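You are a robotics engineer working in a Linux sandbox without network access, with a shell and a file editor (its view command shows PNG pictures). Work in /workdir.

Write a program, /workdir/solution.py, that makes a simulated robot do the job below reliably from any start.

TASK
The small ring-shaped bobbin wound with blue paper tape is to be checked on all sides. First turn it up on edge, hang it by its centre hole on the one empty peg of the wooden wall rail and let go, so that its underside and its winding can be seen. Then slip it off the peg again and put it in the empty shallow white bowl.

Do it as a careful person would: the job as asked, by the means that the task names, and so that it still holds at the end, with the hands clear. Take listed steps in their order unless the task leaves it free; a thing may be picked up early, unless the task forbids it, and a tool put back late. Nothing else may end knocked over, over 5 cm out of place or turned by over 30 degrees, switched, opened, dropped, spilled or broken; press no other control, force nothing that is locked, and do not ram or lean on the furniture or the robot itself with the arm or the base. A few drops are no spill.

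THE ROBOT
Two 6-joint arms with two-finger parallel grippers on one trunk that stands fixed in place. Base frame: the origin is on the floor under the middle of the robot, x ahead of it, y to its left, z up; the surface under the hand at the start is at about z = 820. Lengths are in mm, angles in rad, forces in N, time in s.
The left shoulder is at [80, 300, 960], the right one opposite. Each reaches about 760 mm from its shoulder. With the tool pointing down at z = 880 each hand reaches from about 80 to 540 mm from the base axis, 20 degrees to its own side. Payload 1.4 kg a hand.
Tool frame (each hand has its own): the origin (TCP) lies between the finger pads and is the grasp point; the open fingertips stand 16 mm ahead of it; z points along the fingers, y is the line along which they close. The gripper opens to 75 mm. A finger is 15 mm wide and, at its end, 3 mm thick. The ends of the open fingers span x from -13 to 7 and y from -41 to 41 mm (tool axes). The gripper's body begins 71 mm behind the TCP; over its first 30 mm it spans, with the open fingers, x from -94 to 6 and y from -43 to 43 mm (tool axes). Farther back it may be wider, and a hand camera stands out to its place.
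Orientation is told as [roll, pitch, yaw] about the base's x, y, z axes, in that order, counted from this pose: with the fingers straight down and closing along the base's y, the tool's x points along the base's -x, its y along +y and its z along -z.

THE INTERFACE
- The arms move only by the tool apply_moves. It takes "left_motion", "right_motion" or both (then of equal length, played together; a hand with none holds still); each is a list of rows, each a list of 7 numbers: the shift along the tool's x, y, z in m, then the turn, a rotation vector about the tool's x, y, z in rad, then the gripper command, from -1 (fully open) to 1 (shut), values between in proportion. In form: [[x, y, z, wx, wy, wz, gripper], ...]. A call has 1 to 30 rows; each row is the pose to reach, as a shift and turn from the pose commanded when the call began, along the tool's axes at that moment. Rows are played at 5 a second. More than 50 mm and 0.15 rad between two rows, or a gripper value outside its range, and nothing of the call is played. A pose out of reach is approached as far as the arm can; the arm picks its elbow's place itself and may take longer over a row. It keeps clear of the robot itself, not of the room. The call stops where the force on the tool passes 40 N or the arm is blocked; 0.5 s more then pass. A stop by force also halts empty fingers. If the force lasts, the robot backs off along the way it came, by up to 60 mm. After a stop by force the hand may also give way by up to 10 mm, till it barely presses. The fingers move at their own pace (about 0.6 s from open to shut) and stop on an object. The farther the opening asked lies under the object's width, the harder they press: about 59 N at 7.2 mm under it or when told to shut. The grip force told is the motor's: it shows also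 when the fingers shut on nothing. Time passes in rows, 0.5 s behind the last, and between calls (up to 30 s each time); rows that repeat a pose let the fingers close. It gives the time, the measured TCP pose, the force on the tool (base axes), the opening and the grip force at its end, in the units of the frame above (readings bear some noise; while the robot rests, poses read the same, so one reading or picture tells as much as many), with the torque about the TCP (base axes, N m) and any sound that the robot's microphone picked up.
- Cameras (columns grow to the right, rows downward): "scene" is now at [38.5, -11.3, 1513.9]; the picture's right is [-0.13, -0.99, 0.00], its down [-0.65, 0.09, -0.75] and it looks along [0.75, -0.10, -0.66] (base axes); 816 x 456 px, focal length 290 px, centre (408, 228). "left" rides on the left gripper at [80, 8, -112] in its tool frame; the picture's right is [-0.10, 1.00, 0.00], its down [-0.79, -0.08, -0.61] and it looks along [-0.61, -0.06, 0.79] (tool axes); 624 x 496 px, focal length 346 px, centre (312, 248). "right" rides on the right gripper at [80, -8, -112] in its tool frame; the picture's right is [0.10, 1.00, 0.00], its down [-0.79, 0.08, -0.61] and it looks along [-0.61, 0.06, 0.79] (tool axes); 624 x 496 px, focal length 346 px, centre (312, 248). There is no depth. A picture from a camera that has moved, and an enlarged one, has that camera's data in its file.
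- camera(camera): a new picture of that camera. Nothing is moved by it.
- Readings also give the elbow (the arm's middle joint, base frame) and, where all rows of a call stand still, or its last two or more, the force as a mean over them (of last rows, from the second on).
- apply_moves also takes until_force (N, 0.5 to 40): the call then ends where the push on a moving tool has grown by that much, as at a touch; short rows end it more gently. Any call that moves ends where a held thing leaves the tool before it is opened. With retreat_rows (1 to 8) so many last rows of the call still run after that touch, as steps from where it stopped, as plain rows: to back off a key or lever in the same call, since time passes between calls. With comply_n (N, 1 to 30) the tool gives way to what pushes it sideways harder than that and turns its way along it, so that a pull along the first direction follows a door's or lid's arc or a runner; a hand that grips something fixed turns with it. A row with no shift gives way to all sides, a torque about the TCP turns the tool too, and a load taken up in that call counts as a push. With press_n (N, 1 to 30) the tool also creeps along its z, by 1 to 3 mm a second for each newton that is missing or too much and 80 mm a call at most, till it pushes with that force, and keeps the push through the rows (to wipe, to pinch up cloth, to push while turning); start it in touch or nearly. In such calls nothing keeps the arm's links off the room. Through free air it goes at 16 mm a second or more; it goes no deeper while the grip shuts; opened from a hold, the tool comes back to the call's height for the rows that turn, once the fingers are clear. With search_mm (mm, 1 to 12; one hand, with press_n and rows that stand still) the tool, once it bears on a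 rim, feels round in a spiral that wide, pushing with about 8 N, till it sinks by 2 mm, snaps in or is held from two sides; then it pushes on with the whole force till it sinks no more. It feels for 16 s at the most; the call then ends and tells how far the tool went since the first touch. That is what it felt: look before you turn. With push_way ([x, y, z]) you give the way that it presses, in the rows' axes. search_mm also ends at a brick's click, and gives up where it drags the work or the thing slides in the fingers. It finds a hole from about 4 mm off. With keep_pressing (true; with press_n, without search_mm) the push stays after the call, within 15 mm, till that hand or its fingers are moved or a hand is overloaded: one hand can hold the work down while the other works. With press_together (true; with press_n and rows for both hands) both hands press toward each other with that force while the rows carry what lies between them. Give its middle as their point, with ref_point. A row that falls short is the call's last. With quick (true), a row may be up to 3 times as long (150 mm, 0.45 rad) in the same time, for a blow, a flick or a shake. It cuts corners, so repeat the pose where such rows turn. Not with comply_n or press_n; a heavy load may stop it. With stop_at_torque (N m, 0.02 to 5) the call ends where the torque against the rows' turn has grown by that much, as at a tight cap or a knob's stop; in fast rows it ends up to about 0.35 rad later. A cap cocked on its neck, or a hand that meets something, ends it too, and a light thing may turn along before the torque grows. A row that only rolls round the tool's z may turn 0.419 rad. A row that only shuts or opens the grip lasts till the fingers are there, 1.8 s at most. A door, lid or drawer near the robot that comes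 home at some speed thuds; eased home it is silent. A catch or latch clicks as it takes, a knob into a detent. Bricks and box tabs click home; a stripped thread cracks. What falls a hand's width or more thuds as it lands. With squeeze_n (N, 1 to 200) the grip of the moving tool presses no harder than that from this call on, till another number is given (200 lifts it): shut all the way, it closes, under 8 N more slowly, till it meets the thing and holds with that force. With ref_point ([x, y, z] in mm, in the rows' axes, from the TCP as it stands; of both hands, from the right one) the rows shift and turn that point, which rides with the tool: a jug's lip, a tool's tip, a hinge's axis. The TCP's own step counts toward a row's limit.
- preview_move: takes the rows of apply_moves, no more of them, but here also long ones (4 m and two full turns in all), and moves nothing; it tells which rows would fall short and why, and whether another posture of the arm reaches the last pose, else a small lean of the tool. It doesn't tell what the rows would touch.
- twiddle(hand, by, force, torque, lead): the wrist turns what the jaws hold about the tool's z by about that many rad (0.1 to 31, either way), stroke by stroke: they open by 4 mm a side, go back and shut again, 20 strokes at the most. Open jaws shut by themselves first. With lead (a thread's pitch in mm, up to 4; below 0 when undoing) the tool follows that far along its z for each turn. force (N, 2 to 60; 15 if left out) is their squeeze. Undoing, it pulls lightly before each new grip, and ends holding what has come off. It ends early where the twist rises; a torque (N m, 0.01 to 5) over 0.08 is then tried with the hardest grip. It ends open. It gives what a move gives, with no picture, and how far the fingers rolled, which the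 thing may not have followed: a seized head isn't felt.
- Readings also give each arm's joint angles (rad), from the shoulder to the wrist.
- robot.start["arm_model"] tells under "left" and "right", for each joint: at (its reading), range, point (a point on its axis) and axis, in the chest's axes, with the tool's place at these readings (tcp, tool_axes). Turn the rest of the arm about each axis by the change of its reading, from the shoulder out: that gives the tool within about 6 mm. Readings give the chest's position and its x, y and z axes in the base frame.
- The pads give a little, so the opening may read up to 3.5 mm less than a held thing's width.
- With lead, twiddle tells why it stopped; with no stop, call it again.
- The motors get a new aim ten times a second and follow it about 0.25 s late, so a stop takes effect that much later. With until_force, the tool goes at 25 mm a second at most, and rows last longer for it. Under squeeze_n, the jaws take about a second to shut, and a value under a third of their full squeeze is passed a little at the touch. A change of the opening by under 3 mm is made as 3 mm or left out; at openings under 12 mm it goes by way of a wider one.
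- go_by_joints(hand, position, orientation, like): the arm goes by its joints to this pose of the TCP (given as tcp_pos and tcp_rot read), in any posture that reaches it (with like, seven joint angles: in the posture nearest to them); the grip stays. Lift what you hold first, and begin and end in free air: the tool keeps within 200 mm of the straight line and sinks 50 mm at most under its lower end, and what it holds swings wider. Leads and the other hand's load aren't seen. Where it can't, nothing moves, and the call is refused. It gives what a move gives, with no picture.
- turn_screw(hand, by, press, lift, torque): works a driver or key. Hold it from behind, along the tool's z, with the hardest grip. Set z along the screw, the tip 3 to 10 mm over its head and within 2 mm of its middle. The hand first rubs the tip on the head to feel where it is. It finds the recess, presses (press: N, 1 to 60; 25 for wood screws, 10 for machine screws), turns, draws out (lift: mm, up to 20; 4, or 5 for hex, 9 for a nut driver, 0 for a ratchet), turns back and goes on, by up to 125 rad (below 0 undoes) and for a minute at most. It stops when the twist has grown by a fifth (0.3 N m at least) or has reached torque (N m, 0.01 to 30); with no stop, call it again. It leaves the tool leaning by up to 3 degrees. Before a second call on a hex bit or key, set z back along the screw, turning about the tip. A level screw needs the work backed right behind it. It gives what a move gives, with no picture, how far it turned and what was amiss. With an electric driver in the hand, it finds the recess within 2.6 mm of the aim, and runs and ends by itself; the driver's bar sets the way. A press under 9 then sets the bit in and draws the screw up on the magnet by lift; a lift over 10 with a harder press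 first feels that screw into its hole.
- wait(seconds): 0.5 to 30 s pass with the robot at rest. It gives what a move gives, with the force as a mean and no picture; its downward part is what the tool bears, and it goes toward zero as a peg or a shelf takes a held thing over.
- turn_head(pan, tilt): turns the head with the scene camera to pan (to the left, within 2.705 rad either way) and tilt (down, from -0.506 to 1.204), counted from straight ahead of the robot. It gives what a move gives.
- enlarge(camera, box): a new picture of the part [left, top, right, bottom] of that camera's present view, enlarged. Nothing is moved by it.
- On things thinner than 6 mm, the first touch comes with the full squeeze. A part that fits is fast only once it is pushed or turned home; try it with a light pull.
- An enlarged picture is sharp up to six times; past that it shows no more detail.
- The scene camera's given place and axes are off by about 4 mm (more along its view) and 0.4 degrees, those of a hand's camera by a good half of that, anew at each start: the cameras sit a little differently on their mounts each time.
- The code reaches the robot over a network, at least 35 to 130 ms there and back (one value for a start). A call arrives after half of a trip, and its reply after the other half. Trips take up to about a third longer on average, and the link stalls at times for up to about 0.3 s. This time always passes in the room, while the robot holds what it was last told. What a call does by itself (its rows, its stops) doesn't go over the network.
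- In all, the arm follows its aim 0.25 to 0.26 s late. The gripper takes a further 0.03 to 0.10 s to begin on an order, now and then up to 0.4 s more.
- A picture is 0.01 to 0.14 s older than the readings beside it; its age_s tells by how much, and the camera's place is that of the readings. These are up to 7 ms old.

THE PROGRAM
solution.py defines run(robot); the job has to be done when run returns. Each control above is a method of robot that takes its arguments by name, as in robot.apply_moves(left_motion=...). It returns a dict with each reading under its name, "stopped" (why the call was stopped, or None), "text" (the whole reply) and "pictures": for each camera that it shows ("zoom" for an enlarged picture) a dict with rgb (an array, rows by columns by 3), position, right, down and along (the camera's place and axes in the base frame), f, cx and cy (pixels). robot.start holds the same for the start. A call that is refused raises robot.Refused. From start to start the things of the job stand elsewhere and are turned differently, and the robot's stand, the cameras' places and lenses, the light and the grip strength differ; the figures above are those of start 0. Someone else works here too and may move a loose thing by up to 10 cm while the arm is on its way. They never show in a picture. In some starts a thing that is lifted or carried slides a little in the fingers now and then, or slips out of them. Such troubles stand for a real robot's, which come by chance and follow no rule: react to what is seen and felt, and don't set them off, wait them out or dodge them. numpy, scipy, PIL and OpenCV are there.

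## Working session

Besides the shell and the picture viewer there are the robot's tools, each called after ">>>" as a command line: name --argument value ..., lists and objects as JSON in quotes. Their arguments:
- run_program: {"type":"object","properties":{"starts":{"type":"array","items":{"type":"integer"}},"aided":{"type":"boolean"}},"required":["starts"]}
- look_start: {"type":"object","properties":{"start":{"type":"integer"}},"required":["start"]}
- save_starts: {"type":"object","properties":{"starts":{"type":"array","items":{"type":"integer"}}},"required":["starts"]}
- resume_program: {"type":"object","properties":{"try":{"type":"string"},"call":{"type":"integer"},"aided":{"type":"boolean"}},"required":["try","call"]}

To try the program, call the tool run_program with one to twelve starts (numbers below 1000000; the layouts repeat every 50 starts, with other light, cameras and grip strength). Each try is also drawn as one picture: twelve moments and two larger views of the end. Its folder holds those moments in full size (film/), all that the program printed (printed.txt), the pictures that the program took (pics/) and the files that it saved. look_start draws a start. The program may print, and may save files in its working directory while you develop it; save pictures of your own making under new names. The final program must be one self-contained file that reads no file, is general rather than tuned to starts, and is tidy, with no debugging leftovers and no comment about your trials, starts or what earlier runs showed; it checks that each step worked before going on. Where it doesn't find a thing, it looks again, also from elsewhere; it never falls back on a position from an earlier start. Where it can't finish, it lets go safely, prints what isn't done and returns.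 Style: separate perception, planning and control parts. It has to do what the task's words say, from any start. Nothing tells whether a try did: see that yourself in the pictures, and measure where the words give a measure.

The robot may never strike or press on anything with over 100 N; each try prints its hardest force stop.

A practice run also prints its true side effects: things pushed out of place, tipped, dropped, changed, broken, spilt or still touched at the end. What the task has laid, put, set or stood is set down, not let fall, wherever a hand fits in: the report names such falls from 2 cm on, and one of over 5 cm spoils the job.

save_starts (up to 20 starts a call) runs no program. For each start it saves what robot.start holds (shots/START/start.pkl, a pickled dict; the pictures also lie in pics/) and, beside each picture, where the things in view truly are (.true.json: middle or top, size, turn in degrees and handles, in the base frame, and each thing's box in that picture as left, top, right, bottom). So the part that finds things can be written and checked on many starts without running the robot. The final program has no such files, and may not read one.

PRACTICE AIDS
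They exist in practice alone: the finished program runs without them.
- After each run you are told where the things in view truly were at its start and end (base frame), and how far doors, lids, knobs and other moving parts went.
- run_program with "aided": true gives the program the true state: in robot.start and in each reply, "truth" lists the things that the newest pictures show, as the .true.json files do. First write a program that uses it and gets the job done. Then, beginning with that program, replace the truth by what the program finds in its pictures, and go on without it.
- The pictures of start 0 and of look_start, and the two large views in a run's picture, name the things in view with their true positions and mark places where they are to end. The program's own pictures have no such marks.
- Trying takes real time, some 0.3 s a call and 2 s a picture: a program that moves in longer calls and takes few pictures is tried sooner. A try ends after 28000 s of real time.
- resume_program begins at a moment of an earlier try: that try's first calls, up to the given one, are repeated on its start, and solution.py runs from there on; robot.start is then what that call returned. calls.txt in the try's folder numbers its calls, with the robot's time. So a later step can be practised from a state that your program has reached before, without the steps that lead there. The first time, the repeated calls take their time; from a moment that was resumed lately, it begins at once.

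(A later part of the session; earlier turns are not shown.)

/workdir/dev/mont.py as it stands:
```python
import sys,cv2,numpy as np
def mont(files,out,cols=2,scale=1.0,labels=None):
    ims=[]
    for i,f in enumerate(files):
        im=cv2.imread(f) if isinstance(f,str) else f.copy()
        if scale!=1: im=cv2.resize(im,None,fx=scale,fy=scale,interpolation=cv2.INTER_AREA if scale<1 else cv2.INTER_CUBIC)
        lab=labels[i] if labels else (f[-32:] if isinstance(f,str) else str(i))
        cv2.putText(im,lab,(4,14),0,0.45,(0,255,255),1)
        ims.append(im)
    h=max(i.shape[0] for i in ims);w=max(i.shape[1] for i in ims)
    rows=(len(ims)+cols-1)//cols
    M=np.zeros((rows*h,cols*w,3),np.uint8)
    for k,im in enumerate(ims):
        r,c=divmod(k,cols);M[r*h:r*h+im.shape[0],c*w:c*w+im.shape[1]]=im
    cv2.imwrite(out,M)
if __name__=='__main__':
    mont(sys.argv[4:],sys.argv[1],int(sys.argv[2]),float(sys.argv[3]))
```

View /workdir/view/a.png

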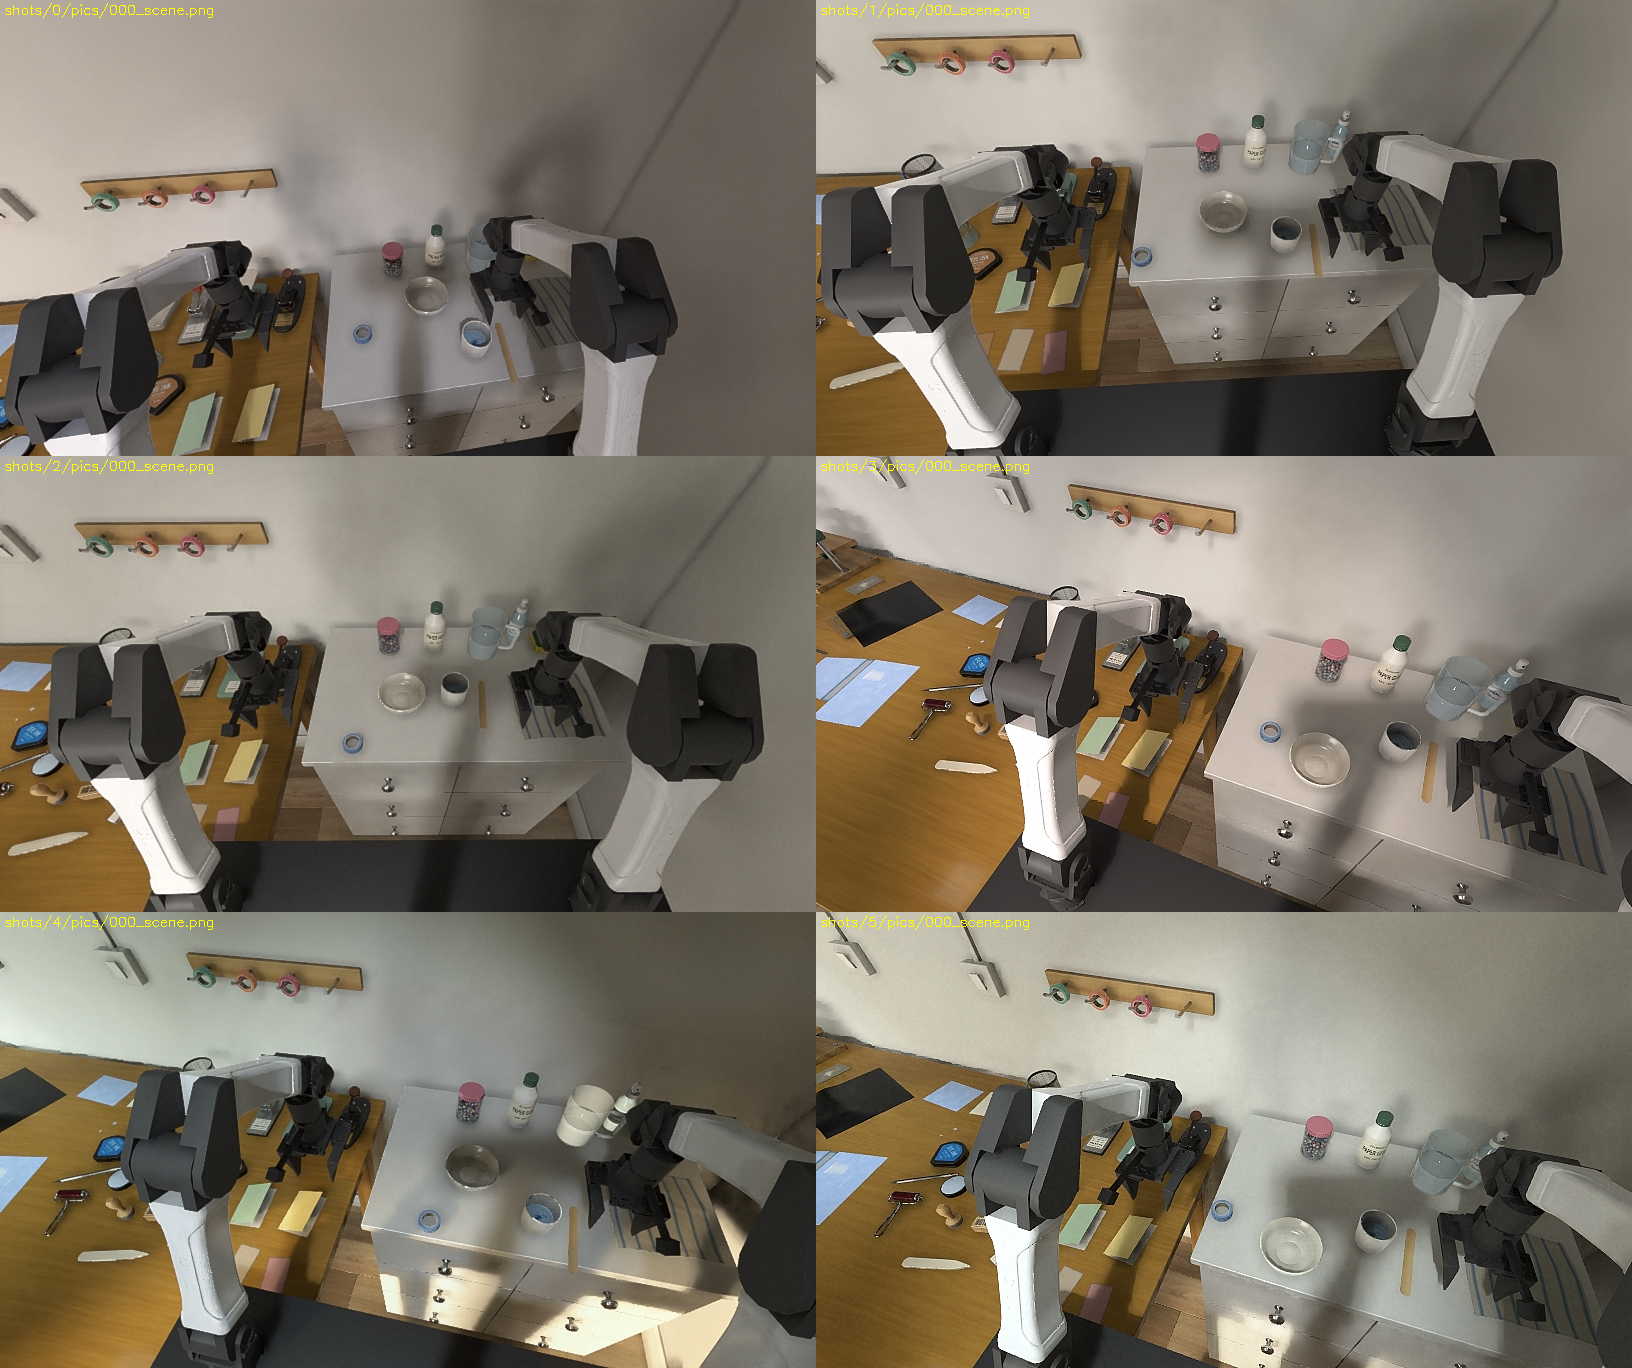

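View /workdir/view/b.png

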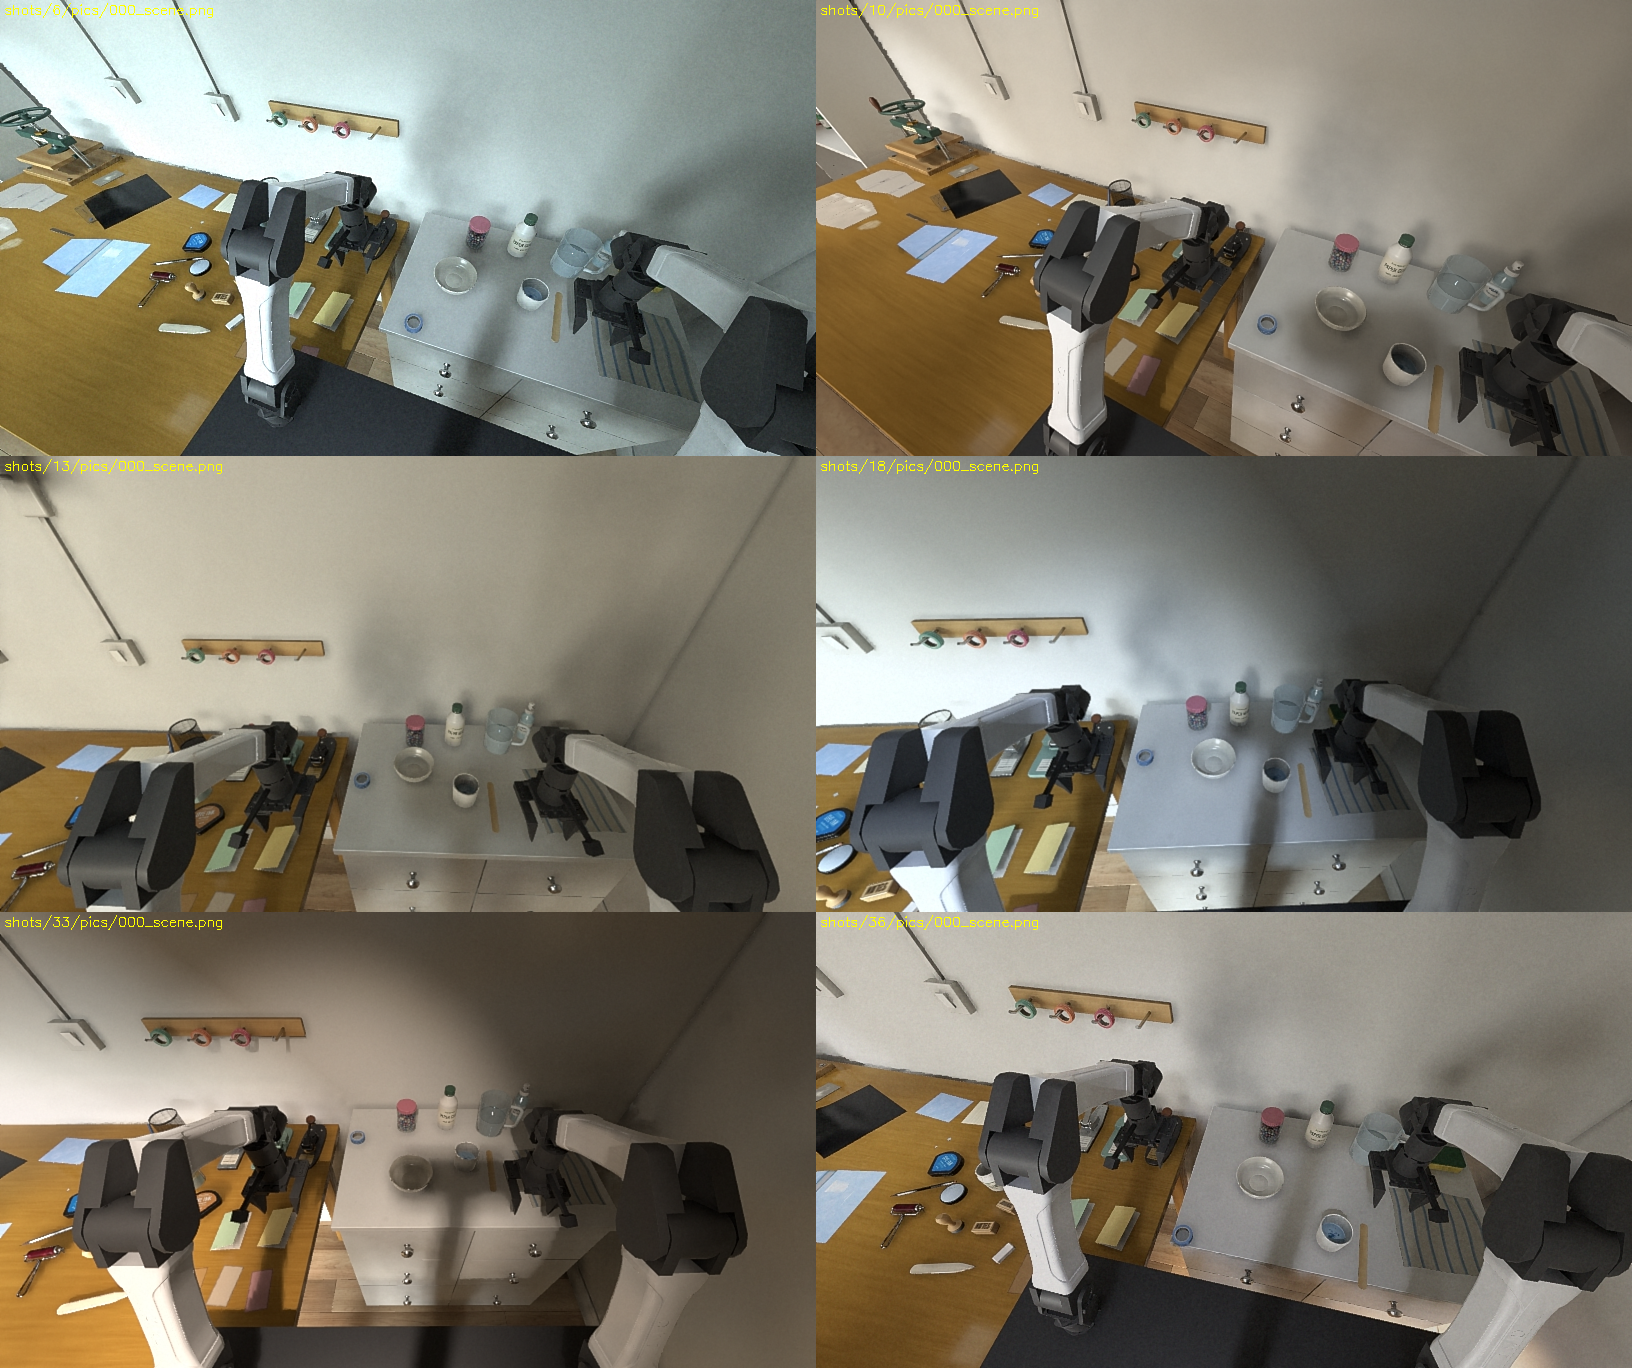

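```bash
cd /workdir; cat > solution.py <<'E'
import numpy as np, pickle, time, os
def proj(p,X):
    d=np.array(X,float)-p['position']; z=d@p['along']
    return p['cx']+p['f']*(d@p['right'])/z, p['cy']+p['f']*(d@p['down'])/z
def run(robot):
    s=robot.start
    print(os.getcwd(), [a for a in dir(robot) if not a.startswith('_')])
    T={t['name']:t for t in s['truth']}
    print(T.keys())
    p=s['pictures']['scene']
    for n,w in (('paper tape roll',34),('fourth tape peg',68),('fourth tape peg',140),('bead dish',68)):
        u,v=proj(p,T[n].get('centre',T[n].get('top')))
        t=time.time()
        r=robot.enlarge(camera='scene',box=[int(u-w),int(v-w*.6),int(u+w),int(v+w*.6)])
        print(time.time()-t,r['text'],r.keys(),{k:(v.shape if k=='rgb' else v) for k,v in r['pictures']['zoom'].items()})
    t=time.time()
    r=robot.turn_head(pan=0.45,tilt=0.5)
    print(time.time()-t,r['text'],r['pictures'].keys())
    p=r['pictures']['scene']; print({k:(v.shape if k=='rgb' else v) for k,v in p.items()})
    u,v=proj(p,T['fourth tape peg']['top'])
    r=robot.enlarge(camera='scene',box=[int(u-110),int(v-40),int(u+26),int(v+36)])
    t=time.time()
    r=robot.apply_moves(left_motion=[[0,0,-0.03,0,0,0,-1],[0,0,-0.06,0,0,0,-1],[0,0,-0.09,0,0,0,-1]])
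    print(time.time()-t,r['text'],r['pictures'].keys(),r.keys())
    t=time.time()
    r=robot.preview_move(left_motion=[[0,0,-0.03,0,0,0,-1],[-.4,0,-0.06,0,0,0,-1]])
    print(time.time()-t,r)
    t=time.time()
    r=robot.wait(seconds=1)
    print(time.time()-t,r['text'],r['pictures'].keys())
    t=time.time()
    r=robot.camera(camera='left')
    print(time.time()-t,r['text'],r.keys(),r['pictures'].keys())
    r=robot.enlarge(camera='left',box=[160,140,480,400])
    print({k:(v.shape if k=='rgb' else v) for k,v in r['pictures']['zoom'].items()})
E
```

```text
(no output)
```

>>> run_program --starts '[0]' --aided true

```text
start 0: the program crashed; ended at 2 s after 5 calls; force stops 0; side effects: none; picture: runs/003_start0/film.png
truly, at the start (base frame, mm): paper tape roll middle [435.0, 49.0, 827.0], turned -68.0 degrees; fourth tape peg top [700.0, 295.0, 1119.0], turned -90.0 degrees; bead dish top [509.0, -128.0, 827.0], turned -38.0 degrees; stirring stick middle [347.0, -295.0, 821.0], turned -6.0 degrees; paint cup middle [367.0, -220.0, 851.0], turned -90.0 degrees; yellow card leaf middle [315.0, 303.0, 764.0], turned to 158.0 degrees (shut 180.0, open 0.0); folded card middle [315.0, 300.0, 750.0], turned -95.0 degrees; cotton rag middle [443.0, -477.0, 821.0], its own corners [[336.0, -380.0, 821.0], [344.0, -578.0, 821.0], [543.0, -570.0, 821.0], [535.0, -373.0, 821.0]], 100% lying open; green card leaf middle [310.0, 428.0, 764.0], turned to 158.0 degrees (shut 180.0, open 0.0); folded card middle [310.0, 425.0, 750.0], turned -87.0 degrees; bead dish middle [509.0, -128.0, 842.0], turned -38.0 degrees; seal embosser ram middle [596.0, 275.0, 771.0], slid to 0.0 (shut 0.0, open 6.0); water jug middle [623.0, -339.0, 883.0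], turned 70.0 degrees; seal embosser lever middle [641.0, 273.0, 819.0], turned to -0.0 degrees (shut 0.0, open 24.0); seal embosser middle [615.0, 274.0, 776.0], turned -93.0 degrees; top right craft chest drawer middle [442.0, -409.0, 661.0], slid to 0.0 (shut 0.0, open 343.0)
truly, at the end (base frame, mm): paper tape roll middle [435.0, 49.0, 827.0], turned -68.0 degrees; fourth tape peg top [700.0, 295.0, 1119.0], turned -90.0 degrees; bead dish top [509.0, -128.0, 827.0], turned -38.0 degrees; stirring stick middle [347.0, -295.0, 821.0], turned -6.0 degrees; paint cup middle [367.0, -220.0, 851.0], turned -90.0 degrees; yellow card leaf middle [315.0, 303.0, 764.0], turned to 158.0 degrees (shut 180.0, open 0.0); folded card middle [315.0, 300.0, 750.0], turned -95.0 degrees; cotton rag middle [443.0, -477.0, 821.0], its own corners [[336.0, -380.0, 821.0], [344.0, -578.0, 821.0], [543.0, -570.0, 821.0], [535.0, -373.0, 821.0]], 100% lying open; green card leaf middle [310.0, 428.0, 764.0], turned to 158.0 degrees (shut 180.0, open 0.0); folded card middle [310.0, 425.0, 750.0], turned -87.0 degrees; bead dish middle [509.0, -128.0, 842.0], turned -38.0 degrees; seal embosser ram middle [596.0, 275.0, 771.0], slid to 0.0 (shut 0.0, open 6.0); water jug middle [623.0, -339.0, 883.0], turned 70.0 degrees; seal embosser lever middle [641.0, 273.0, 819.0], turned to -0.0 degrees (shut 0.0, open 24.0); seal embosser middle [615.0, 274.0, 776.0], turned -93.0 degrees; corner rounder middle [605.0, 400.0, 776.0], turned -91.0 degrees
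truly, parts that move: yellow card leaf turns from 180 (shut) to 0 (open) degrees: 158 at the start, 158 to 158 on the way, 158 at the end; green card leaf turns from 180 (shut) to 0 (open) degrees: 158 at the start, 158 to 158 on the way, 158 at the end; seal embosser ram slides from 0 (shut) to 6 (open) mm: 0 at the start, 0 to 0 on the way, 0 at the end; seal embosser lever turns from 0 (shut) to 24 (open) degrees: -0 at the start, -0 to -0 on the way, -0 at the end; top right craft chest drawer slides from 0 (shut) to 343 (open) mm: 0 at the start, 0 to 0 on the way, 0 at the end
: -923.1, 'age_s': 0.029, 'rgb': (456, 816, 3)}
0.5249805450439453 5.56 times; it has an f, cx and cy of its own dict_keys(['stopped', 'text', '5.56 times; it has an f, cx and cy of its own', 'truth', 'pictures']) {'position': array([  38.5,  -11.3, 1513.9]), 'right': array([-0.132 , -0.9913,  0.    ]), 'down': array([-0.651 ,  0.0867, -0.7541]), 'along': array([ 0.7475, -0.0995, -0.6567]), 'f': 1615.5, 'cx': 1286.6, 'cy': 467.1, 'age_s': 0.032, 'rgb': (456, 816, 3)}
0.42438721656799316 2.71 times; it has an f, cx and cy of its own dict_keys(['stopped', 'text', '2.71 times; it has an f, cx and cy of its own', 'truth', 'pictures']) {'position': array([  38.5,  -11.3, 1513.9]), 'right': array([-0.132 , -0.9913,  0.    ]), 'down': array([-0.651 ,  0.0867, -0.7541]), 'along': array([ 0.7475, -0.0995, -0.6567]), 'f': 788.5, 'cx': 836.9, 'cy': 344.7, 'age_s': 0.049, 'rgb': (456, 816, 3)}
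0.42288756370544434 5.56 times; it has an f, cx and cy of its own dict_keys(['stopped', 'text', '5.56 times; it has an f, cx and cy of its own', 'truth', 'pictures']) {'position': array([  38.5,  -11.3, 1513.9]), 'right': array([-0.132 , -0.9913,  0.    ]), 'down': array([-0.651 ,  0.0867, -0.7541]), 'along': array([ 0.7475, -0.0995, -0.6567]), 'f': 1615.5, 'cx': 302.3, 'cy': -150.1, 'age_s': 0.033, 'rgb': (456, 816, 3)}
0.8969297409057617 clock: 1.8
left_tcp_pos: [399.2, 296.9, 886.1]
left_tcp_rot: [-0.007, -0.009, -0.012]
left_ft_force: [0.0, 0.2, -0.4]
left_moment: [0.0, 0.04, -0.04]
left_grip_width: 75.0
left_grasp_force: 0.1
left_joint angles: [0.007, 0.466, 0.0, 1.621, 1.045, 1.564, -0.005]
left_elbow: [199.0, 299.0, 1196.0]
right_tcp_pos: [398.6, -299.0, 886.0]
right_tcp_rot: [0.007, -0.009, 0.005]
right_ft_force: [-0.2, 0.0, -0.1]
right_moment: [-0.03, 0.02, 0.04]
right_grip_width: 75.0
right_grasp_force: 0.0
right_joint angles: [0.0, 0.463, 0.0, 1.627, 1.042, 1.564, -0.005]
right_elbow: [197.9, -299.8, 1195.9]
chest position: [0.1, 0.0, 959.8]
chest axes: [[1.0, 0.0, 0.0], [0.0, 1.0, 0.0], [0.0, 0.0, 1.0]]
head pan, tilt: [0.45, 0.501] dict_keys([])
Traceback (most recent call last):
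  File "solution.py", line 19, in run
    p=r['pictures']['scene']; print({k:(v.shape if k=='rgb' else v) for k,v in p.items()})
      ~~~~~~~~~~~~~^^^^^^^^^
KeyError: 'scene'
```

```bash
cd /workdir; sed -i "s/    p=r\['pictures'\]\['scene'\]; print/    r=robot.camera(camera='scene'); p=r['pictures']['scene']; print/" solution.py; ls -R runs/003_start0 | head -40; cat runs/003_start0/calls.txt; head -5 runs/003_start0/printed.txt | cut -c1-600
```

```text
runs/003_start0:
calls.txt
film
film.png
pics
printed.txt
solution.py

runs/003_start0/film:
00_0s.png
01_0s.png
02_0s.png
03_0s.png
04_0s.png
05_0s.png
06_2s.png
07_2s.png
08_2s.png
09_2s.png
10_2s.png
11_2s.png

runs/003_start0/pics:
000_left.json
000_left.png
000_right.json
000_right.png
000_scene.json
000_scene.png
001_zoom.json
001_zoom.png
002_zoom.json
002_zoom.png
003_zoom.json
003_zoom.png
004_zoom.json
004_zoom.png
1 0.1 s enlarge
2 0.2 s enlarge
3 0.3 s enlarge
4 0.3 s enlarge
5 1.8 s turn_head
/workdir/runs/003_start0 ['Refused', 'start']
dict_keys(['paper tape roll', 'fourth tape peg', 'bead dish', 'stirring stick', 'paint cup', 'yellow card leaf', 'folded card', 'cotton rag', 'green card leaf', 'seal embosser ram', 'water jug', 'seal embosser lever', 'seal embosser', 'top right craft chest drawer'])
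0.4940986633300781 11.12 times; it has an f, cx and cy of its own dict_keys(['stopped', 'text', '11.12 times; it has an f, cx and cy of its own', 'truth', 'pictures']) {'position': array([  38.5,  -11.3, 1513.9]), 'right': array([-0.132 , -0.9913,  0.    ]), 'down': array([-0.651 ,  0.0867, -0.7541]), 'along': array([ 0.7475, -0.0995, -0.6567]), 'f': 3230.9, 'cx': 897.4, 'cy': -923.1, 'age_s': 0.029, 'rgb': (456, 816, 3)}
0.5249805450439453 5.56 times; it has an f, cx and cy of its own dict_keys(['stopped', 'text', '5.56 times; it has an f, cx and cy of its own', 'truth', 'pictures']) {'position': array([  38.5,  -11.3, 1513.9]), 'right': array([-0.132 , -0.9913,  0.    ]), 'down': array([-0.651 ,  0.0867, -0.7541]), 'along': array([ 0.7475, -0.0995, -0.6567]), 'f': 1615.5, 'cx': 1286.6, 'cy': 467.1, 'age_s': 0.032, 'rgb': (456, 816, 3)}
0.42438721656799316 2.71 times; it has an f, cx and cy of its own dict_keys(['stopped', 'text', '2.71 times; it has an f, cx and cy of its own', 'truth', 'pictures']) {'position': array([  38.5,  -11.3, 1513.9]), 'right': array([-0.132 , -0.9913,  0.    ]), 'down': array([-0.651 ,  0.0867, -0.7541]), 'along': array([ 0.7475, -0.0995, -0.6567]), 'f': 788.5, 'cx': 836.9, 'cy': 344.7, 'age_s': 0.049, 'rgb': (456, 816, 3)}
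```

>>> run_program --starts '[0]' --aided true

```text
start 0: the program ran to its end; ended at 5 s after 12 calls; force stops 0; side effects: none; picture: runs/004_start0/film.png
truly, at the start (base frame, mm): paper tape roll middle [435.0, 49.0, 827.0], turned -68.0 degrees; fourth tape peg top [700.0, 295.0, 1119.0], turned -90.0 degrees; bead dish top [509.0, -128.0, 827.0], turned -38.0 degrees; stirring stick middle [347.0, -295.0, 821.0], turned -6.0 degrees; paint cup middle [367.0, -220.0, 851.0], turned -90.0 degrees; yellow card leaf middle [315.0, 303.0, 764.0], turned to 158.0 degrees (shut 180.0, open 0.0); folded card middle [315.0, 300.0, 750.0], turned -95.0 degrees; cotton rag middle [443.0, -477.0, 821.0], its own corners [[336.0, -380.0, 821.0], [344.0, -578.0, 821.0], [543.0, -570.0, 821.0], [535.0, -373.0, 821.0]], 100% lying open; green card leaf middle [310.0, 428.0, 764.0], turned to 158.0 degrees (shut 180.0, open 0.0); folded card middle [310.0, 425.0, 750.0], turned -87.0 degrees; bead dish middle [509.0, -128.0, 842.0], turned -38.0 degrees; seal embosser ram middle [596.0, 275.0, 771.0], slid to 0.0 (shut 0.0, open 6.0); water jug middle [623.0, -339.0, 883.0], turned 70.0 degrees; seal embosser lever middle [641.0, 273.0, 819.0], turned to -0.0 degrees (shut 0.0, open 24.0); seal embosser middle [615.0, 274.0, 776.0], turned -93.0 degrees; top right craft chest drawer middle [442.0, -409.0, 661.0], slid to 0.0 (shut 0.0, open 343.0)
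truly, at the end (base frame, mm): paper tape roll middle [435.0, 49.0, 827.0], turned -68.0 degrees; fourth tape peg top [700.0, 295.0, 1119.0], turned -90.0 degrees; bead dish top [509.0, -128.0, 827.0], turned -38.0 degrees; stirring stick middle [347.0, -295.0, 821.0], turned -6.0 degrees; paint cup middle [367.0, -220.0, 851.0], turned -90.0 degrees; cotton rag middle [443.0, -477.0, 821.0], its own corners [[336.0, -380.0, 821.0], [344.0, -578.0, 821.0], [543.0, -570.0, 821.0], [535.0, -373.0, 821.0]], 100% lying open; bead dish middle [509.0, -128.0, 842.0], turned -38.0 degrees; yellow card leaf middle [315.0, 303.0, 764.0], turned to 158.0 degrees (shut 180.0, open 0.0); folded card middle [315.0, 300.0, 750.0], turned -95.0 degrees; water jug middle [623.0, -339.0, 883.0], turned 70.0 degrees; green card leaf middle [310.0, 428.0, 764.0], turned to 158.0 degrees (shut 180.0, open 0.0); folded card middle [310.0, 425.0, 750.0], turned -87.0 degrees; glue bottle middle [650.0, -180.0, 894.0], turned -82.0 degrees; seal embosser ram middle [596.0, 275.0, 771.0], slid to 0.0 (shut 0.0, open 6.0); seal embosser lever middle [641.0, 273.0, 819.0], turned to -0.0 degrees (shut 0.0, open 24.0); lid middle [650.0, -180.0, 963.0], turned -82.0 degrees
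truly, parts that move: yellow card leaf turns from 180 (shut) to 0 (open) degrees: 158 at the start, 158 to 158 on the way, 158 at the end; green card leaf turns from 180 (shut) to 0 (open) degrees: 158 at the start, 158 to 158 on the way, 158 at the end; seal embosser ram slides from 0 (shut) to 6 (open) mm: 0 at the start, 0 to 0 on the way, 0 at the end; seal embosser lever turns from 0 (shut) to 24 (open) degrees: -0 at the start, -0 to -0 on the way, -0 at the end; top right craft chest drawer slides from 0 (shut) to 343 (open) mm: 0 at the start, 0 to 0 on the way, 0 at the end
0, 750.0], 'now': 158.0, 'shut_open': [180.0, 0.0]}, {'name': 'folded card', 'centre': [315.0, 300.0, 750.0], 'size': [74.0, 105.0, 0.0], 'yaw': -95.0, 'tilt': 0, 'foot_top_z': [750.0, 750.0]}, {'name': 'water jug', 'centre': [623.0, -339.0, 883.0], 'size': [134.0, 92.0, 125.0], 'yaw': 70.0, 'tilt': 0, 'foot_top_z': [820.0, 945.0]}, {'name': 'green card leaf', 'centre': [310.0, 428.0, 764.0], 'moves': 'turns', 'axis': [1.0, 0.05, 0.0], 'pivot': [308.0, 462.0, 750.0], 'now': 158.0, 'shut_open': [180.0, 0.0]}, {'name': 'folded card', 'centre': [310.0, 425.0, 750.0], 'size': [74.0, 105.0, 0.0], 'yaw': -87.0, 'tilt': 0, 'foot_top_z': [750.0, 750.0]}, {'name': 'glue bottle', 'centre': [650.0, -180.0, 894.0], 'size': [58.0, 58.0, 148.0], 'yaw': -82.0, 'tilt': 0, 'foot_top_z': [820.0, 968.0]}, {'name': 'seal embosser ram', 'centre': [596.0, 275.0, 771.0], 'moves': 'slides', 'axis': [0.0, 0.0, -1.0], 'now': 0.0, 'shut_open': [0.0, 6.0]}, {'name': 'seal embosser lever', 'centre': [641.0, 273.0, 819.0], 'handles': [[663.0, 272.0, 835.0]], 'moves': 'turns', 'axis': [0.05, 1.0, 0.0], 'pivot': [585.0, 276.0, 796.0], 'now': -0.0, 'shut_open': [0.0, 24.0]}, {'name': 'lid', 'centre': [650.0, -180.0, 963.0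], 'size': [32.0, 32.0, 16.0], 'yaw': -82.0, 'tilt': 0, 'foot_top_z': [955.0, 971.0]}], 'pictures': {}}
0.9822216033935547 clock: 4.6
left_tcp_pos: [397.0, 297.1, 969.4]
left_tcp_rot: [-0.007, 0.007, -0.01]
left_ft_force: [0.3, 0.1, -1.6]
left_mean force: [-0.77, -0.18, -2.08]
left_moment: [-0.01, -0.02, -0.03]
left_grip_width: 75.0
left_grasp_force: 0.0
left_joint angles: [0.005, 0.433, 0.0, 1.34, 1.375, 1.564, -0.005]
left_elbow: [191.1, 299.0, 1200.1]
right_tcp_pos: [398.6, -299.1, 886.0]
right_tcp_rot: [0.007, -0.009, 0.005]
right_ft_force: [-0.6, 0.7, -0.1]
right_mean force: [-0.06, 0.09, 0.22]
right_moment: [0.02, 0.0, 0.02]
right_grip_width: 75.0
right_grasp_force: 0.0
right_joint angles: [0.0, 0.463, 0.0, 1.627, 1.042, 1.564, -0.005]
right_elbow: [197.9, -299.8, 1195.9]
chest position: [0.1, 0.0, 959.8]
chest axes: [[1.0, 0.0, 0.0], [0.0, 1.0, 0.0], [0.0, 0.0, 1.0]]
head pan, tilt: [0.45, 0.501] dict_keys([])
0.479034423828125 taken dict_keys(['stopped', 'text', 'taken', 'truth', 'pictures']) dict_keys(['left'])
{'position': array([ 319.3,  306.7, 1081. ]), 'right': array([ 0.1104,  0.9939, -0.0082]), 'down': array([ 0.7903, -0.0829,  0.607 ]), 'along': array([ 0.6026, -0.0735, -0.7947]), 'f': 661.0, 'cx': 296.7, 'cy': 206.0, 'age_s': 0.051, 'rgb': (496, 624, 3)}
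```

```bash
cd /workdir; ls runs/004_start0/pics; cat runs/004_start0/calls.txt; grep -n -i -E "^[0-9]\.[0-9]+ " runs/004_start0/printed.txt | cut -c1-420; python3 dev/mont.py view/a.png 2 1 runs/004_start0/pics/00{1,2,3,4}_zoom.png $(ls runs/004_start0/pics/*.png | tail -n +8)
```

```text
000_left.json
000_left.png
000_right.json
000_right.png
000_scene.json
000_scene.png
001_zoom.json
001_zoom.png
002_zoom.json
002_zoom.png
003_zoom.json
003_zoom.png
004_zoom.json
004_zoom.png
006_scene.json
006_scene.png
007_zoom.json
007_zoom.png
011_left.json
011_left.png
012_zoom.json
012_zoom.png
1 0.1 s enlarge
2 0.2 s enlarge
3 0.3 s enlarge
4 0.3 s enlarge
5 1.8 s turn_head
6 1.8 s camera
7 1.9 s enlarge
8 3.0 s apply_moves
9 3.1 s preview_move
10 4.6 s wait
11 4.7 s camera
12 4.7 s enlarge
3:0.5141422748565674 11.12 times; it has an f, cx and cy of its own dict_keys(['stopped', 'text', '11.12 times; it has an f, cx and cy of its own', 'truth', 'pictures']) {'position': array([  38.5,  -11.3, 1513.9]), 'right': array([-0.132 , -0.9913,  0.    ]), 'down': array([-0.651 ,  0.0867, -0.7541]), 'along': array([ 0.7475, -0.0995, -0.6567]), 'f': 3230.9, 'cx': 897.4, 'cy': -923.1, 'age_s': 0.029, 'rgb': (456, 8
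4:0.4835035800933838 5.56 times; it has an f, cx and cy of its own dict_keys(['stopped', 'text', '5.56 times; it has an f, cx and cy of its own', 'truth', 'pictures']) {'position': array([  38.5,  -11.3, 1513.9]), 'right': array([-0.132 , -0.9913,  0.    ]), 'down': array([-0.651 ,  0.0867, -0.7541]), 'along': array([ 0.7475, -0.0995, -0.6567]), 'f': 1615.5, 'cx': 1286.6, 'cy': 467.1, 'age_s': 0.032, 'rgb': (456, 816
5:0.4063534736633301 2.71 times; it has an f, cx and cy of its own dict_keys(['stopped', 'text', '2.71 times; it has an f, cx and cy of its own', 'truth', 'pictures']) {'position': array([  38.5,  -11.3, 1513.9]), 'right': array([-0.132 , -0.9913,  0.    ]), 'down': array([-0.651 ,  0.0867, -0.7541]), 'along': array([ 0.7475, -0.0995, -0.6567]), 'f': 788.5, 'cx': 836.9, 'cy': 344.7, 'age_s': 0.039, 'rgb': (456, 816, 
6:0.4300203323364258 5.56 times; it has an f, cx and cy of its own dict_keys(['stopped', 'text', '5.56 times; it has an f, cx and cy of its own', 'truth', 'pictures']) {'position': array([  38.5,  -11.3, 1513.9]), 'right': array([-0.132 , -0.9913,  0.    ]), 'down': array([-0.651 ,  0.0867, -0.7541]), 'along': array([ 0.7475, -0.0995, -0.6567]), 'f': 1615.5, 'cx': 302.3, 'cy': -150.1, 'age_s': 0.023, 'rgb': (456, 816
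7:1.0764484405517578 clock: 1.8
28:0.8417692184448242 clock: 3.0
49:0.10966038703918457 {'stopped': None, 'text': 'left hand would fall short: row 2 (row 2: joint 4 at its end (1 is at the shoulder); short by 390.0 mm and 0.0 rad; no clear posture reaches the last pose from here)', 'left hand would fall short': 'row 2 (row 2: joint 4 at its end (1 is at the shoulder); short by 390.0 mm and 0.0 rad; no clear posture reaches the last pose from here)', 'truth': [{'name': 'paper tape 
50:0.9822216033935547 clock: 4.6
72:0.479034423828125 taken dict_keys(['stopped', 'text', 'taken', 'truth', 'pictures']) dict_keys(['left'])
```

View /workdir/view/a.png

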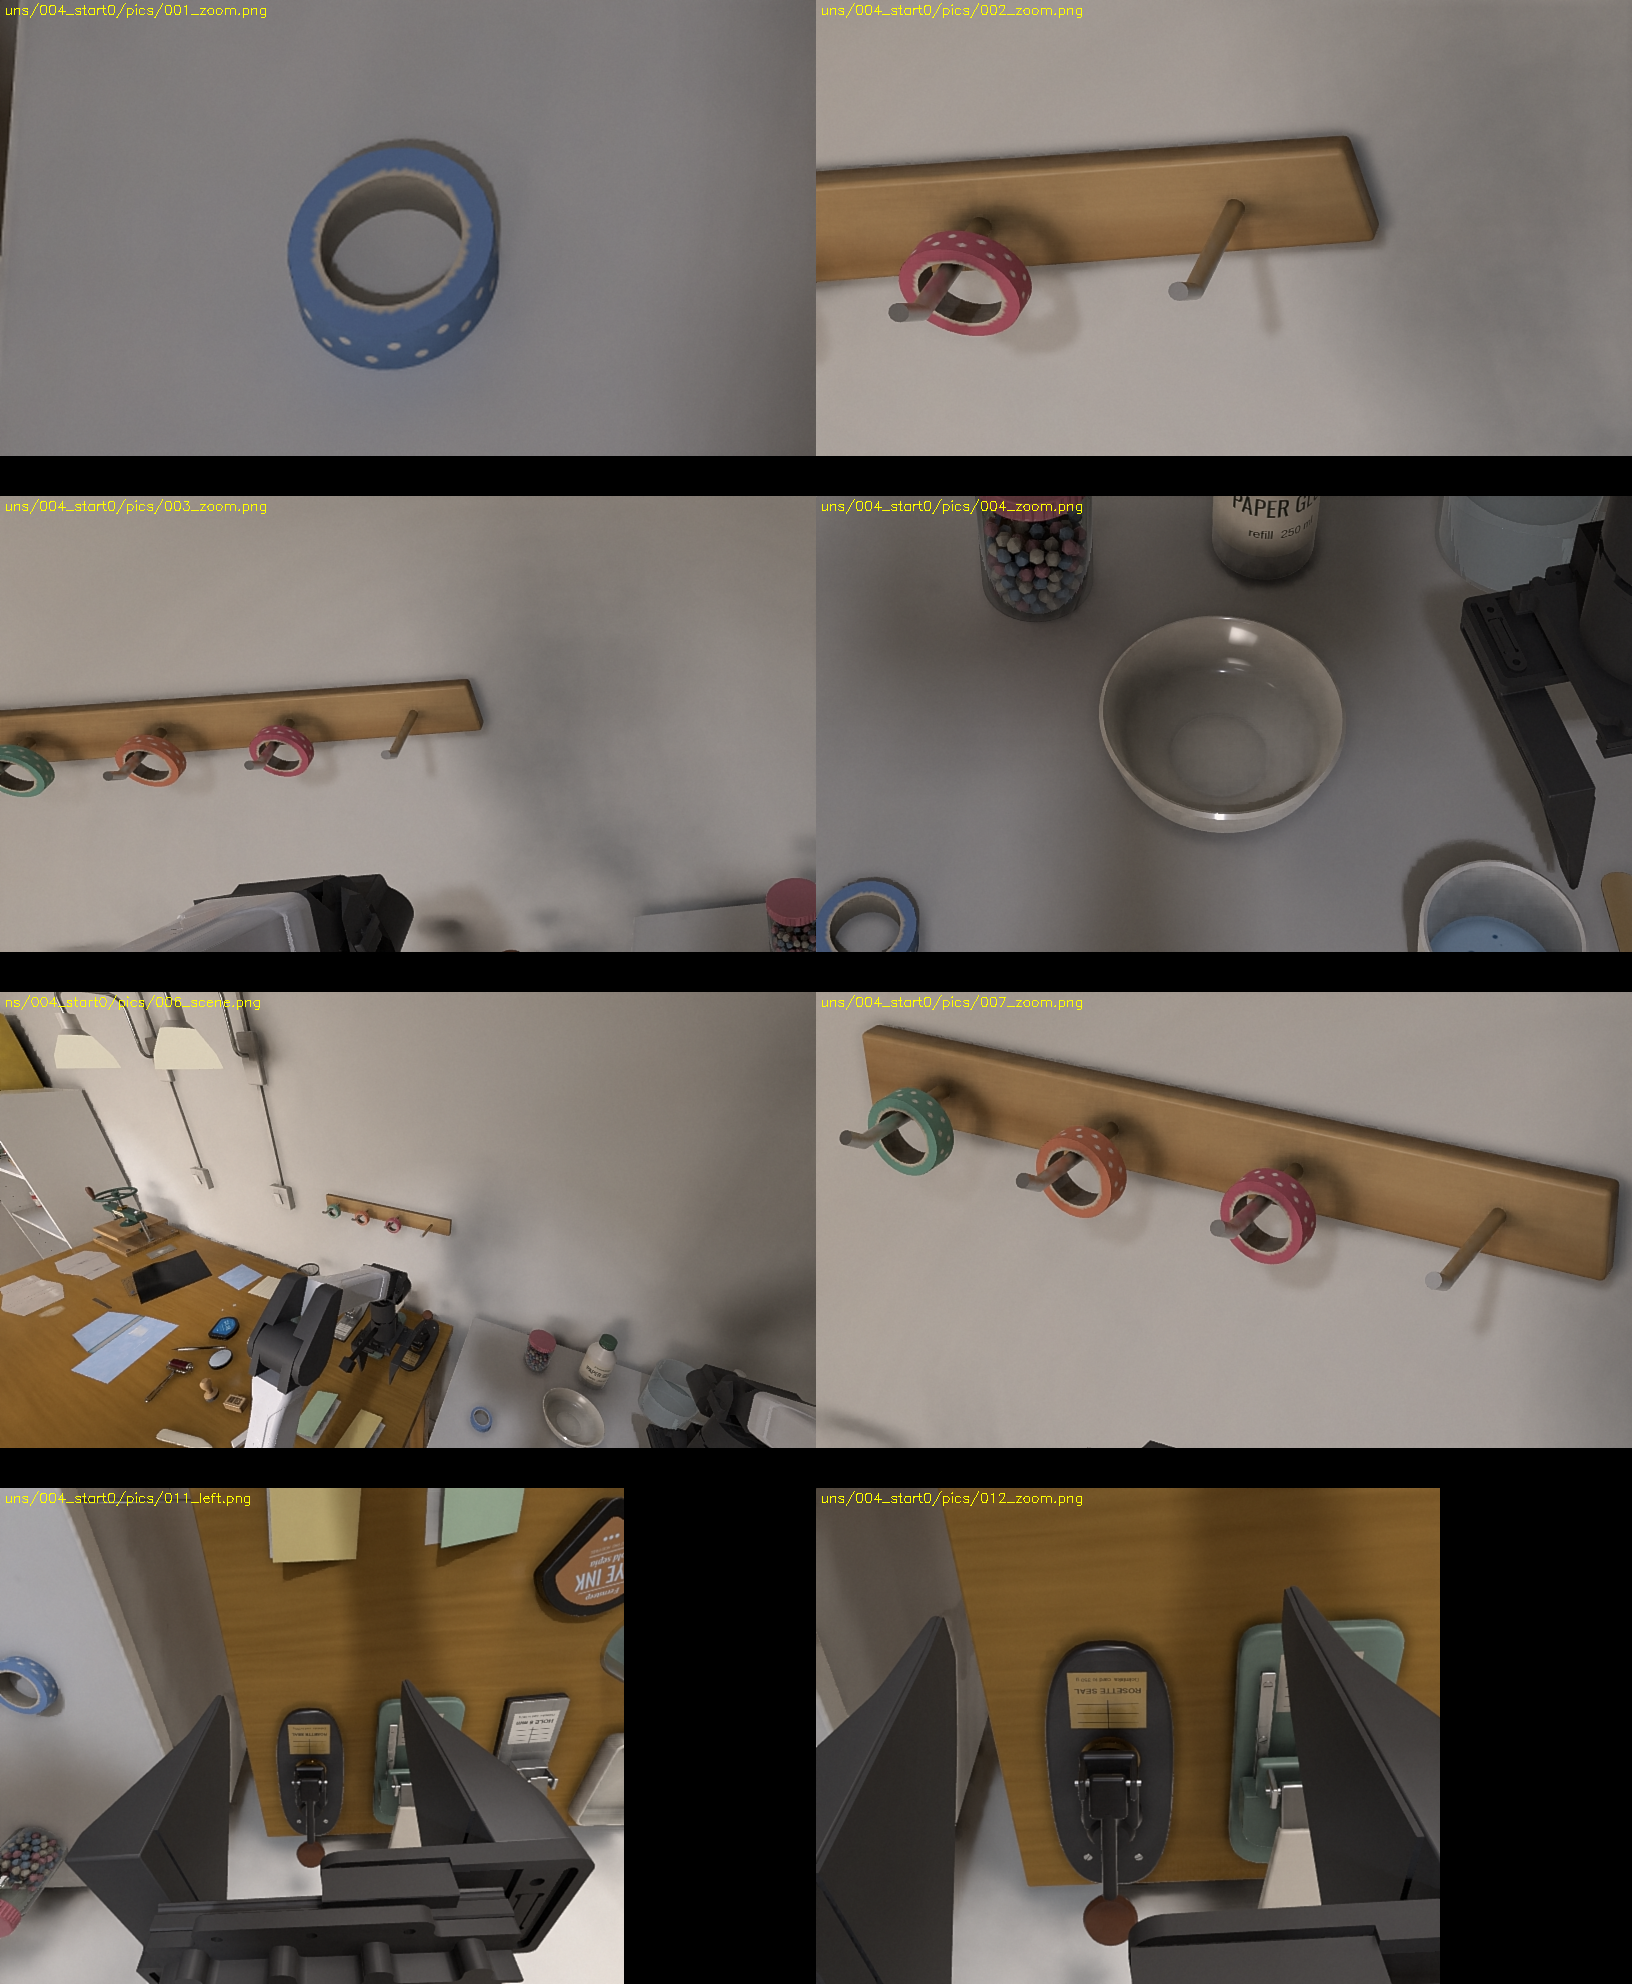

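```bash
cd /workdir; cat > dev/kin.py <<'E'
import numpy as np, pickle, json
from scipy.spatial.transform import Rotation as Rot
from scipy.optimize import least_squares
R0=np.diag([-1.,1,-1])
class Arm:
    def __init__(s,m,chest):
        idx=[0,1,3,4,5,6]
        s.q0=np.array(m['at'])[idx]; s.rng=np.array(m['range'])[idx]
        s.pt=np.array(m['point'])[idx]+chest; s.ax=np.array(m['axis'])[idx]; s.ax/=np.linalg.norm(s.ax,axis=1)[:,None]
        s.p=np.array(m['tcp'])+chest; s.R=Rot.from_matrix(np.array(m['tool_axes']).T).as_matrix()
    def fk(s,q):
        R=np.eye(3);t=np.zeros(3)
        for a,p,d in zip(s.ax,s.pt,q-s.q0):
            r=Rot.from_rotvec(a*d).as_matrix()
            t=t+R@(p-r@p);R=R@r
        return R@s.p+t,R@s.R
    def ik(s,p,R,q=None,m=0.03):
        q=s.q0 if q is None else q
        def f(q):
            a,B=s.fk(q); return np.r_[a-p,300*Rot.from_matrix(B@R.T).as_rotvec()]
        r=least_squares(f,np.clip(q,s.rng[:,0]+m+1e-3,s.rng[:,1]-m-1e-3),bounds=(s.rng[:,0]+m,s.rng[:,1]-m))
        return r.x,np.linalg.norm(r.fun)
def ori(yaw,pitch,roll=0):
    return Rot.from_euler('z',yaw).as_matrix()@Rot.from_euler('y',-pitch).as_matrix()@R0@Rot.from_euler('z',roll).as_matrix()
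def load(s):
    d=pickle.load(open(f'/workdir/shots/{s}/start.pkl','rb'))
    t=json.load(open(f'/workdir/shots/{s}/pics/000_scene.true.json'))['things']
    T={}
    for x in t:
        if x['name'] not in T or 'top' in x: T[x['name']]=x
    return d,T
E
cat > dev/reach.py <<'E'
from kin import *
np.set_printoptions(precision=2,suppress=True,linewidth=200)
d,T=load(0);A=Arm(d['arm_model']['left'],np.array(d['chest position']))
print(A.rng.T)
def rng(p,yawf,ps):
    ok=[t for t in ps if A.ik(p,ori(yawf,np.radians(t)))[1]<1]
    return (min(ok),max(ok)) if ok else None
for s in [0,1,6,8,9,13,20,28,33,36,37]:
    d,T=load(s)
    b=np.array(T['paper tape roll']['centre']);w=np.array(T['bead dish']['top']);g=np.array(T['fourth tape peg']['top'])
    az=lambda p:np.arctan2(p[1]-300,p[0]-60)
    ps=range(-40,65,5)
    print(s,'ring',b[:2],rng(b+[0,0,8],az(b),ps),rng(b+[0,0,100],az(b),ps),'bowl',w[:2],rng(w+[0,0,14],az(w),ps),rng(w+[0,0,90],az(w),ps),'peg',g[:2],rng(g+[10,0,0],0,range(40,150,5)),rng(g+[-90,0,0],0,range(40,150,5)))
E
cd dev; time python3 reach.py
```

```text
[[-2.58 -1.54  0.03 -1.54  0.03 -2.06]
 [ 3.02  2.06  3.05  1.54  3.11  2.06]]
0 ring [435.  49.] (-5, 60) (5, 60) bowl [ 509. -128.] (35, 60) (40, 60) peg [700. 295.] (70, 130) (50, 120)
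1 ring [443. 164.] (-10, 60) (0, 60) bowl [546. -31.] (30, 60) (35, 60) peg [800. 345.] (100, 125) (70, 130)
6 ring [319. 107.] (-25, 60) (-15, 60) bowl [476.  35.] (5, 60) (10, 60) peg [700. 345.] (70, 130) (50, 120)
8 ring [491.  81.] (5, 60) (10, 60) bowl [417. -88.] (15, 60) (20, 60) peg [700. 295.] (70, 130) (50, 120)
9 ring [498. 186.] (-5, 60) (5, 60) bowl [453.  53.] (0, 60) (5, 60) peg [750. 395.] (85, 145) (60, 125)
13 ring [575. 151.] (15, 60) (25, 60) bowl [617.   2.] (40, 60) (45, 60) peg [800. 345.] (100, 125) (70, 130)
20 ring [505. 154.] (0, 60) (10, 60) bowl [454.  25.] (5, 60) (10, 60) peg [800. 395.] (105, 120) (70, 130)
28 ring [473. 118.] (-5, 60) (5, 60) bowl [618. -17.] (40, 60) (45, 60) peg [800. 345.] (100, 125) (70, 130)
33 ring [685. 155.] (40, 60) (45, 60) bowl [524. -11.] (20, 60) (25, 60) peg [800. 345.] (100, 125) (70, 130)
36 ring [252. 163.] (-40, 45) (-25, 60) bowl [426.   9.] (0, 60) (5, 60) peg [650. 345.] (60, 125) (45, 115)
37 ring [515. 136.] (5, 60) (10, 60) bowl [566.  10.] (25, 60) (30, 60) peg [800. 395.] (105, 120) (70, 130)
real	0m19.892s
user	0m19.578s
sys	0m0.116s
```

```bash
cd /workdir; python3 - <<'E'
import cv2
a=cv2.imread('runs/004_start0/pics/002_zoom.png')[170:350,60:460]
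cv2.imwrite('view/a.png',cv2.resize(a,None,fx=3,fy=3,interpolation=cv2.INTER_CUBIC))
E
python3 - <<'E'
import json,numpy as np
for n in ['001','002','004','007']:
    p=json.load(open(f'/workdir/runs/004_start0/pics/{n}_zoom.json'))
    p={k:np.array(v) for k,v in p.items()}
    def proj(X):
        d=np.array(X,float)-p['position']; z=d@p['along']
        return np.round([p['cx']+p['f']*(d@p['right'])/z, p['cy']+p['f']*(d@p['down'])/z],1)
    print(n,p['position'],p['f'],[proj(x) for x in ([700,295,1119],[730,295,1119],[760,295,1119],[670,295,1119],[435,49,835],[509,-128,863])])
E
```

```text
001 [  38.5  -11.3 1513.9] 3230.9 [array([ -848.9, -1397.9]), array([ -813.5, -1468.2]), array([ -780.2, -1534.4]), array([ -886.5, -1323. ]), array([405.4, 213.8]), array([1116.3, -210.4])]
002 [  38.5  -11.3 1513.9] 1615.5 [array([413.4, 229.7]), array([431.1, 194.5]), array([447.8, 161.4]), array([394.6, 267.1]), array([1040.6, 1035.6]), array([1396.1,  823.5])]
004 [  38.5  -11.3 1513.9] 1615.5 [array([-570.9, -387.5]), array([-553.2, -422.7]), array([-536.5, -455.8]), array([-589.7, -350.1]), array([ 56.3, 418.4]), array([411.8, 206.3])]
007 [  36.9   40.  1533.1] 1743.0 [array([664.9, 241.5]), array([688.4, 213.3]), array([710.5, 186.6]), array([640.1, 271.4]), array([ 980.4, 1361.9]), array([1525.7, 1349.4])]
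```

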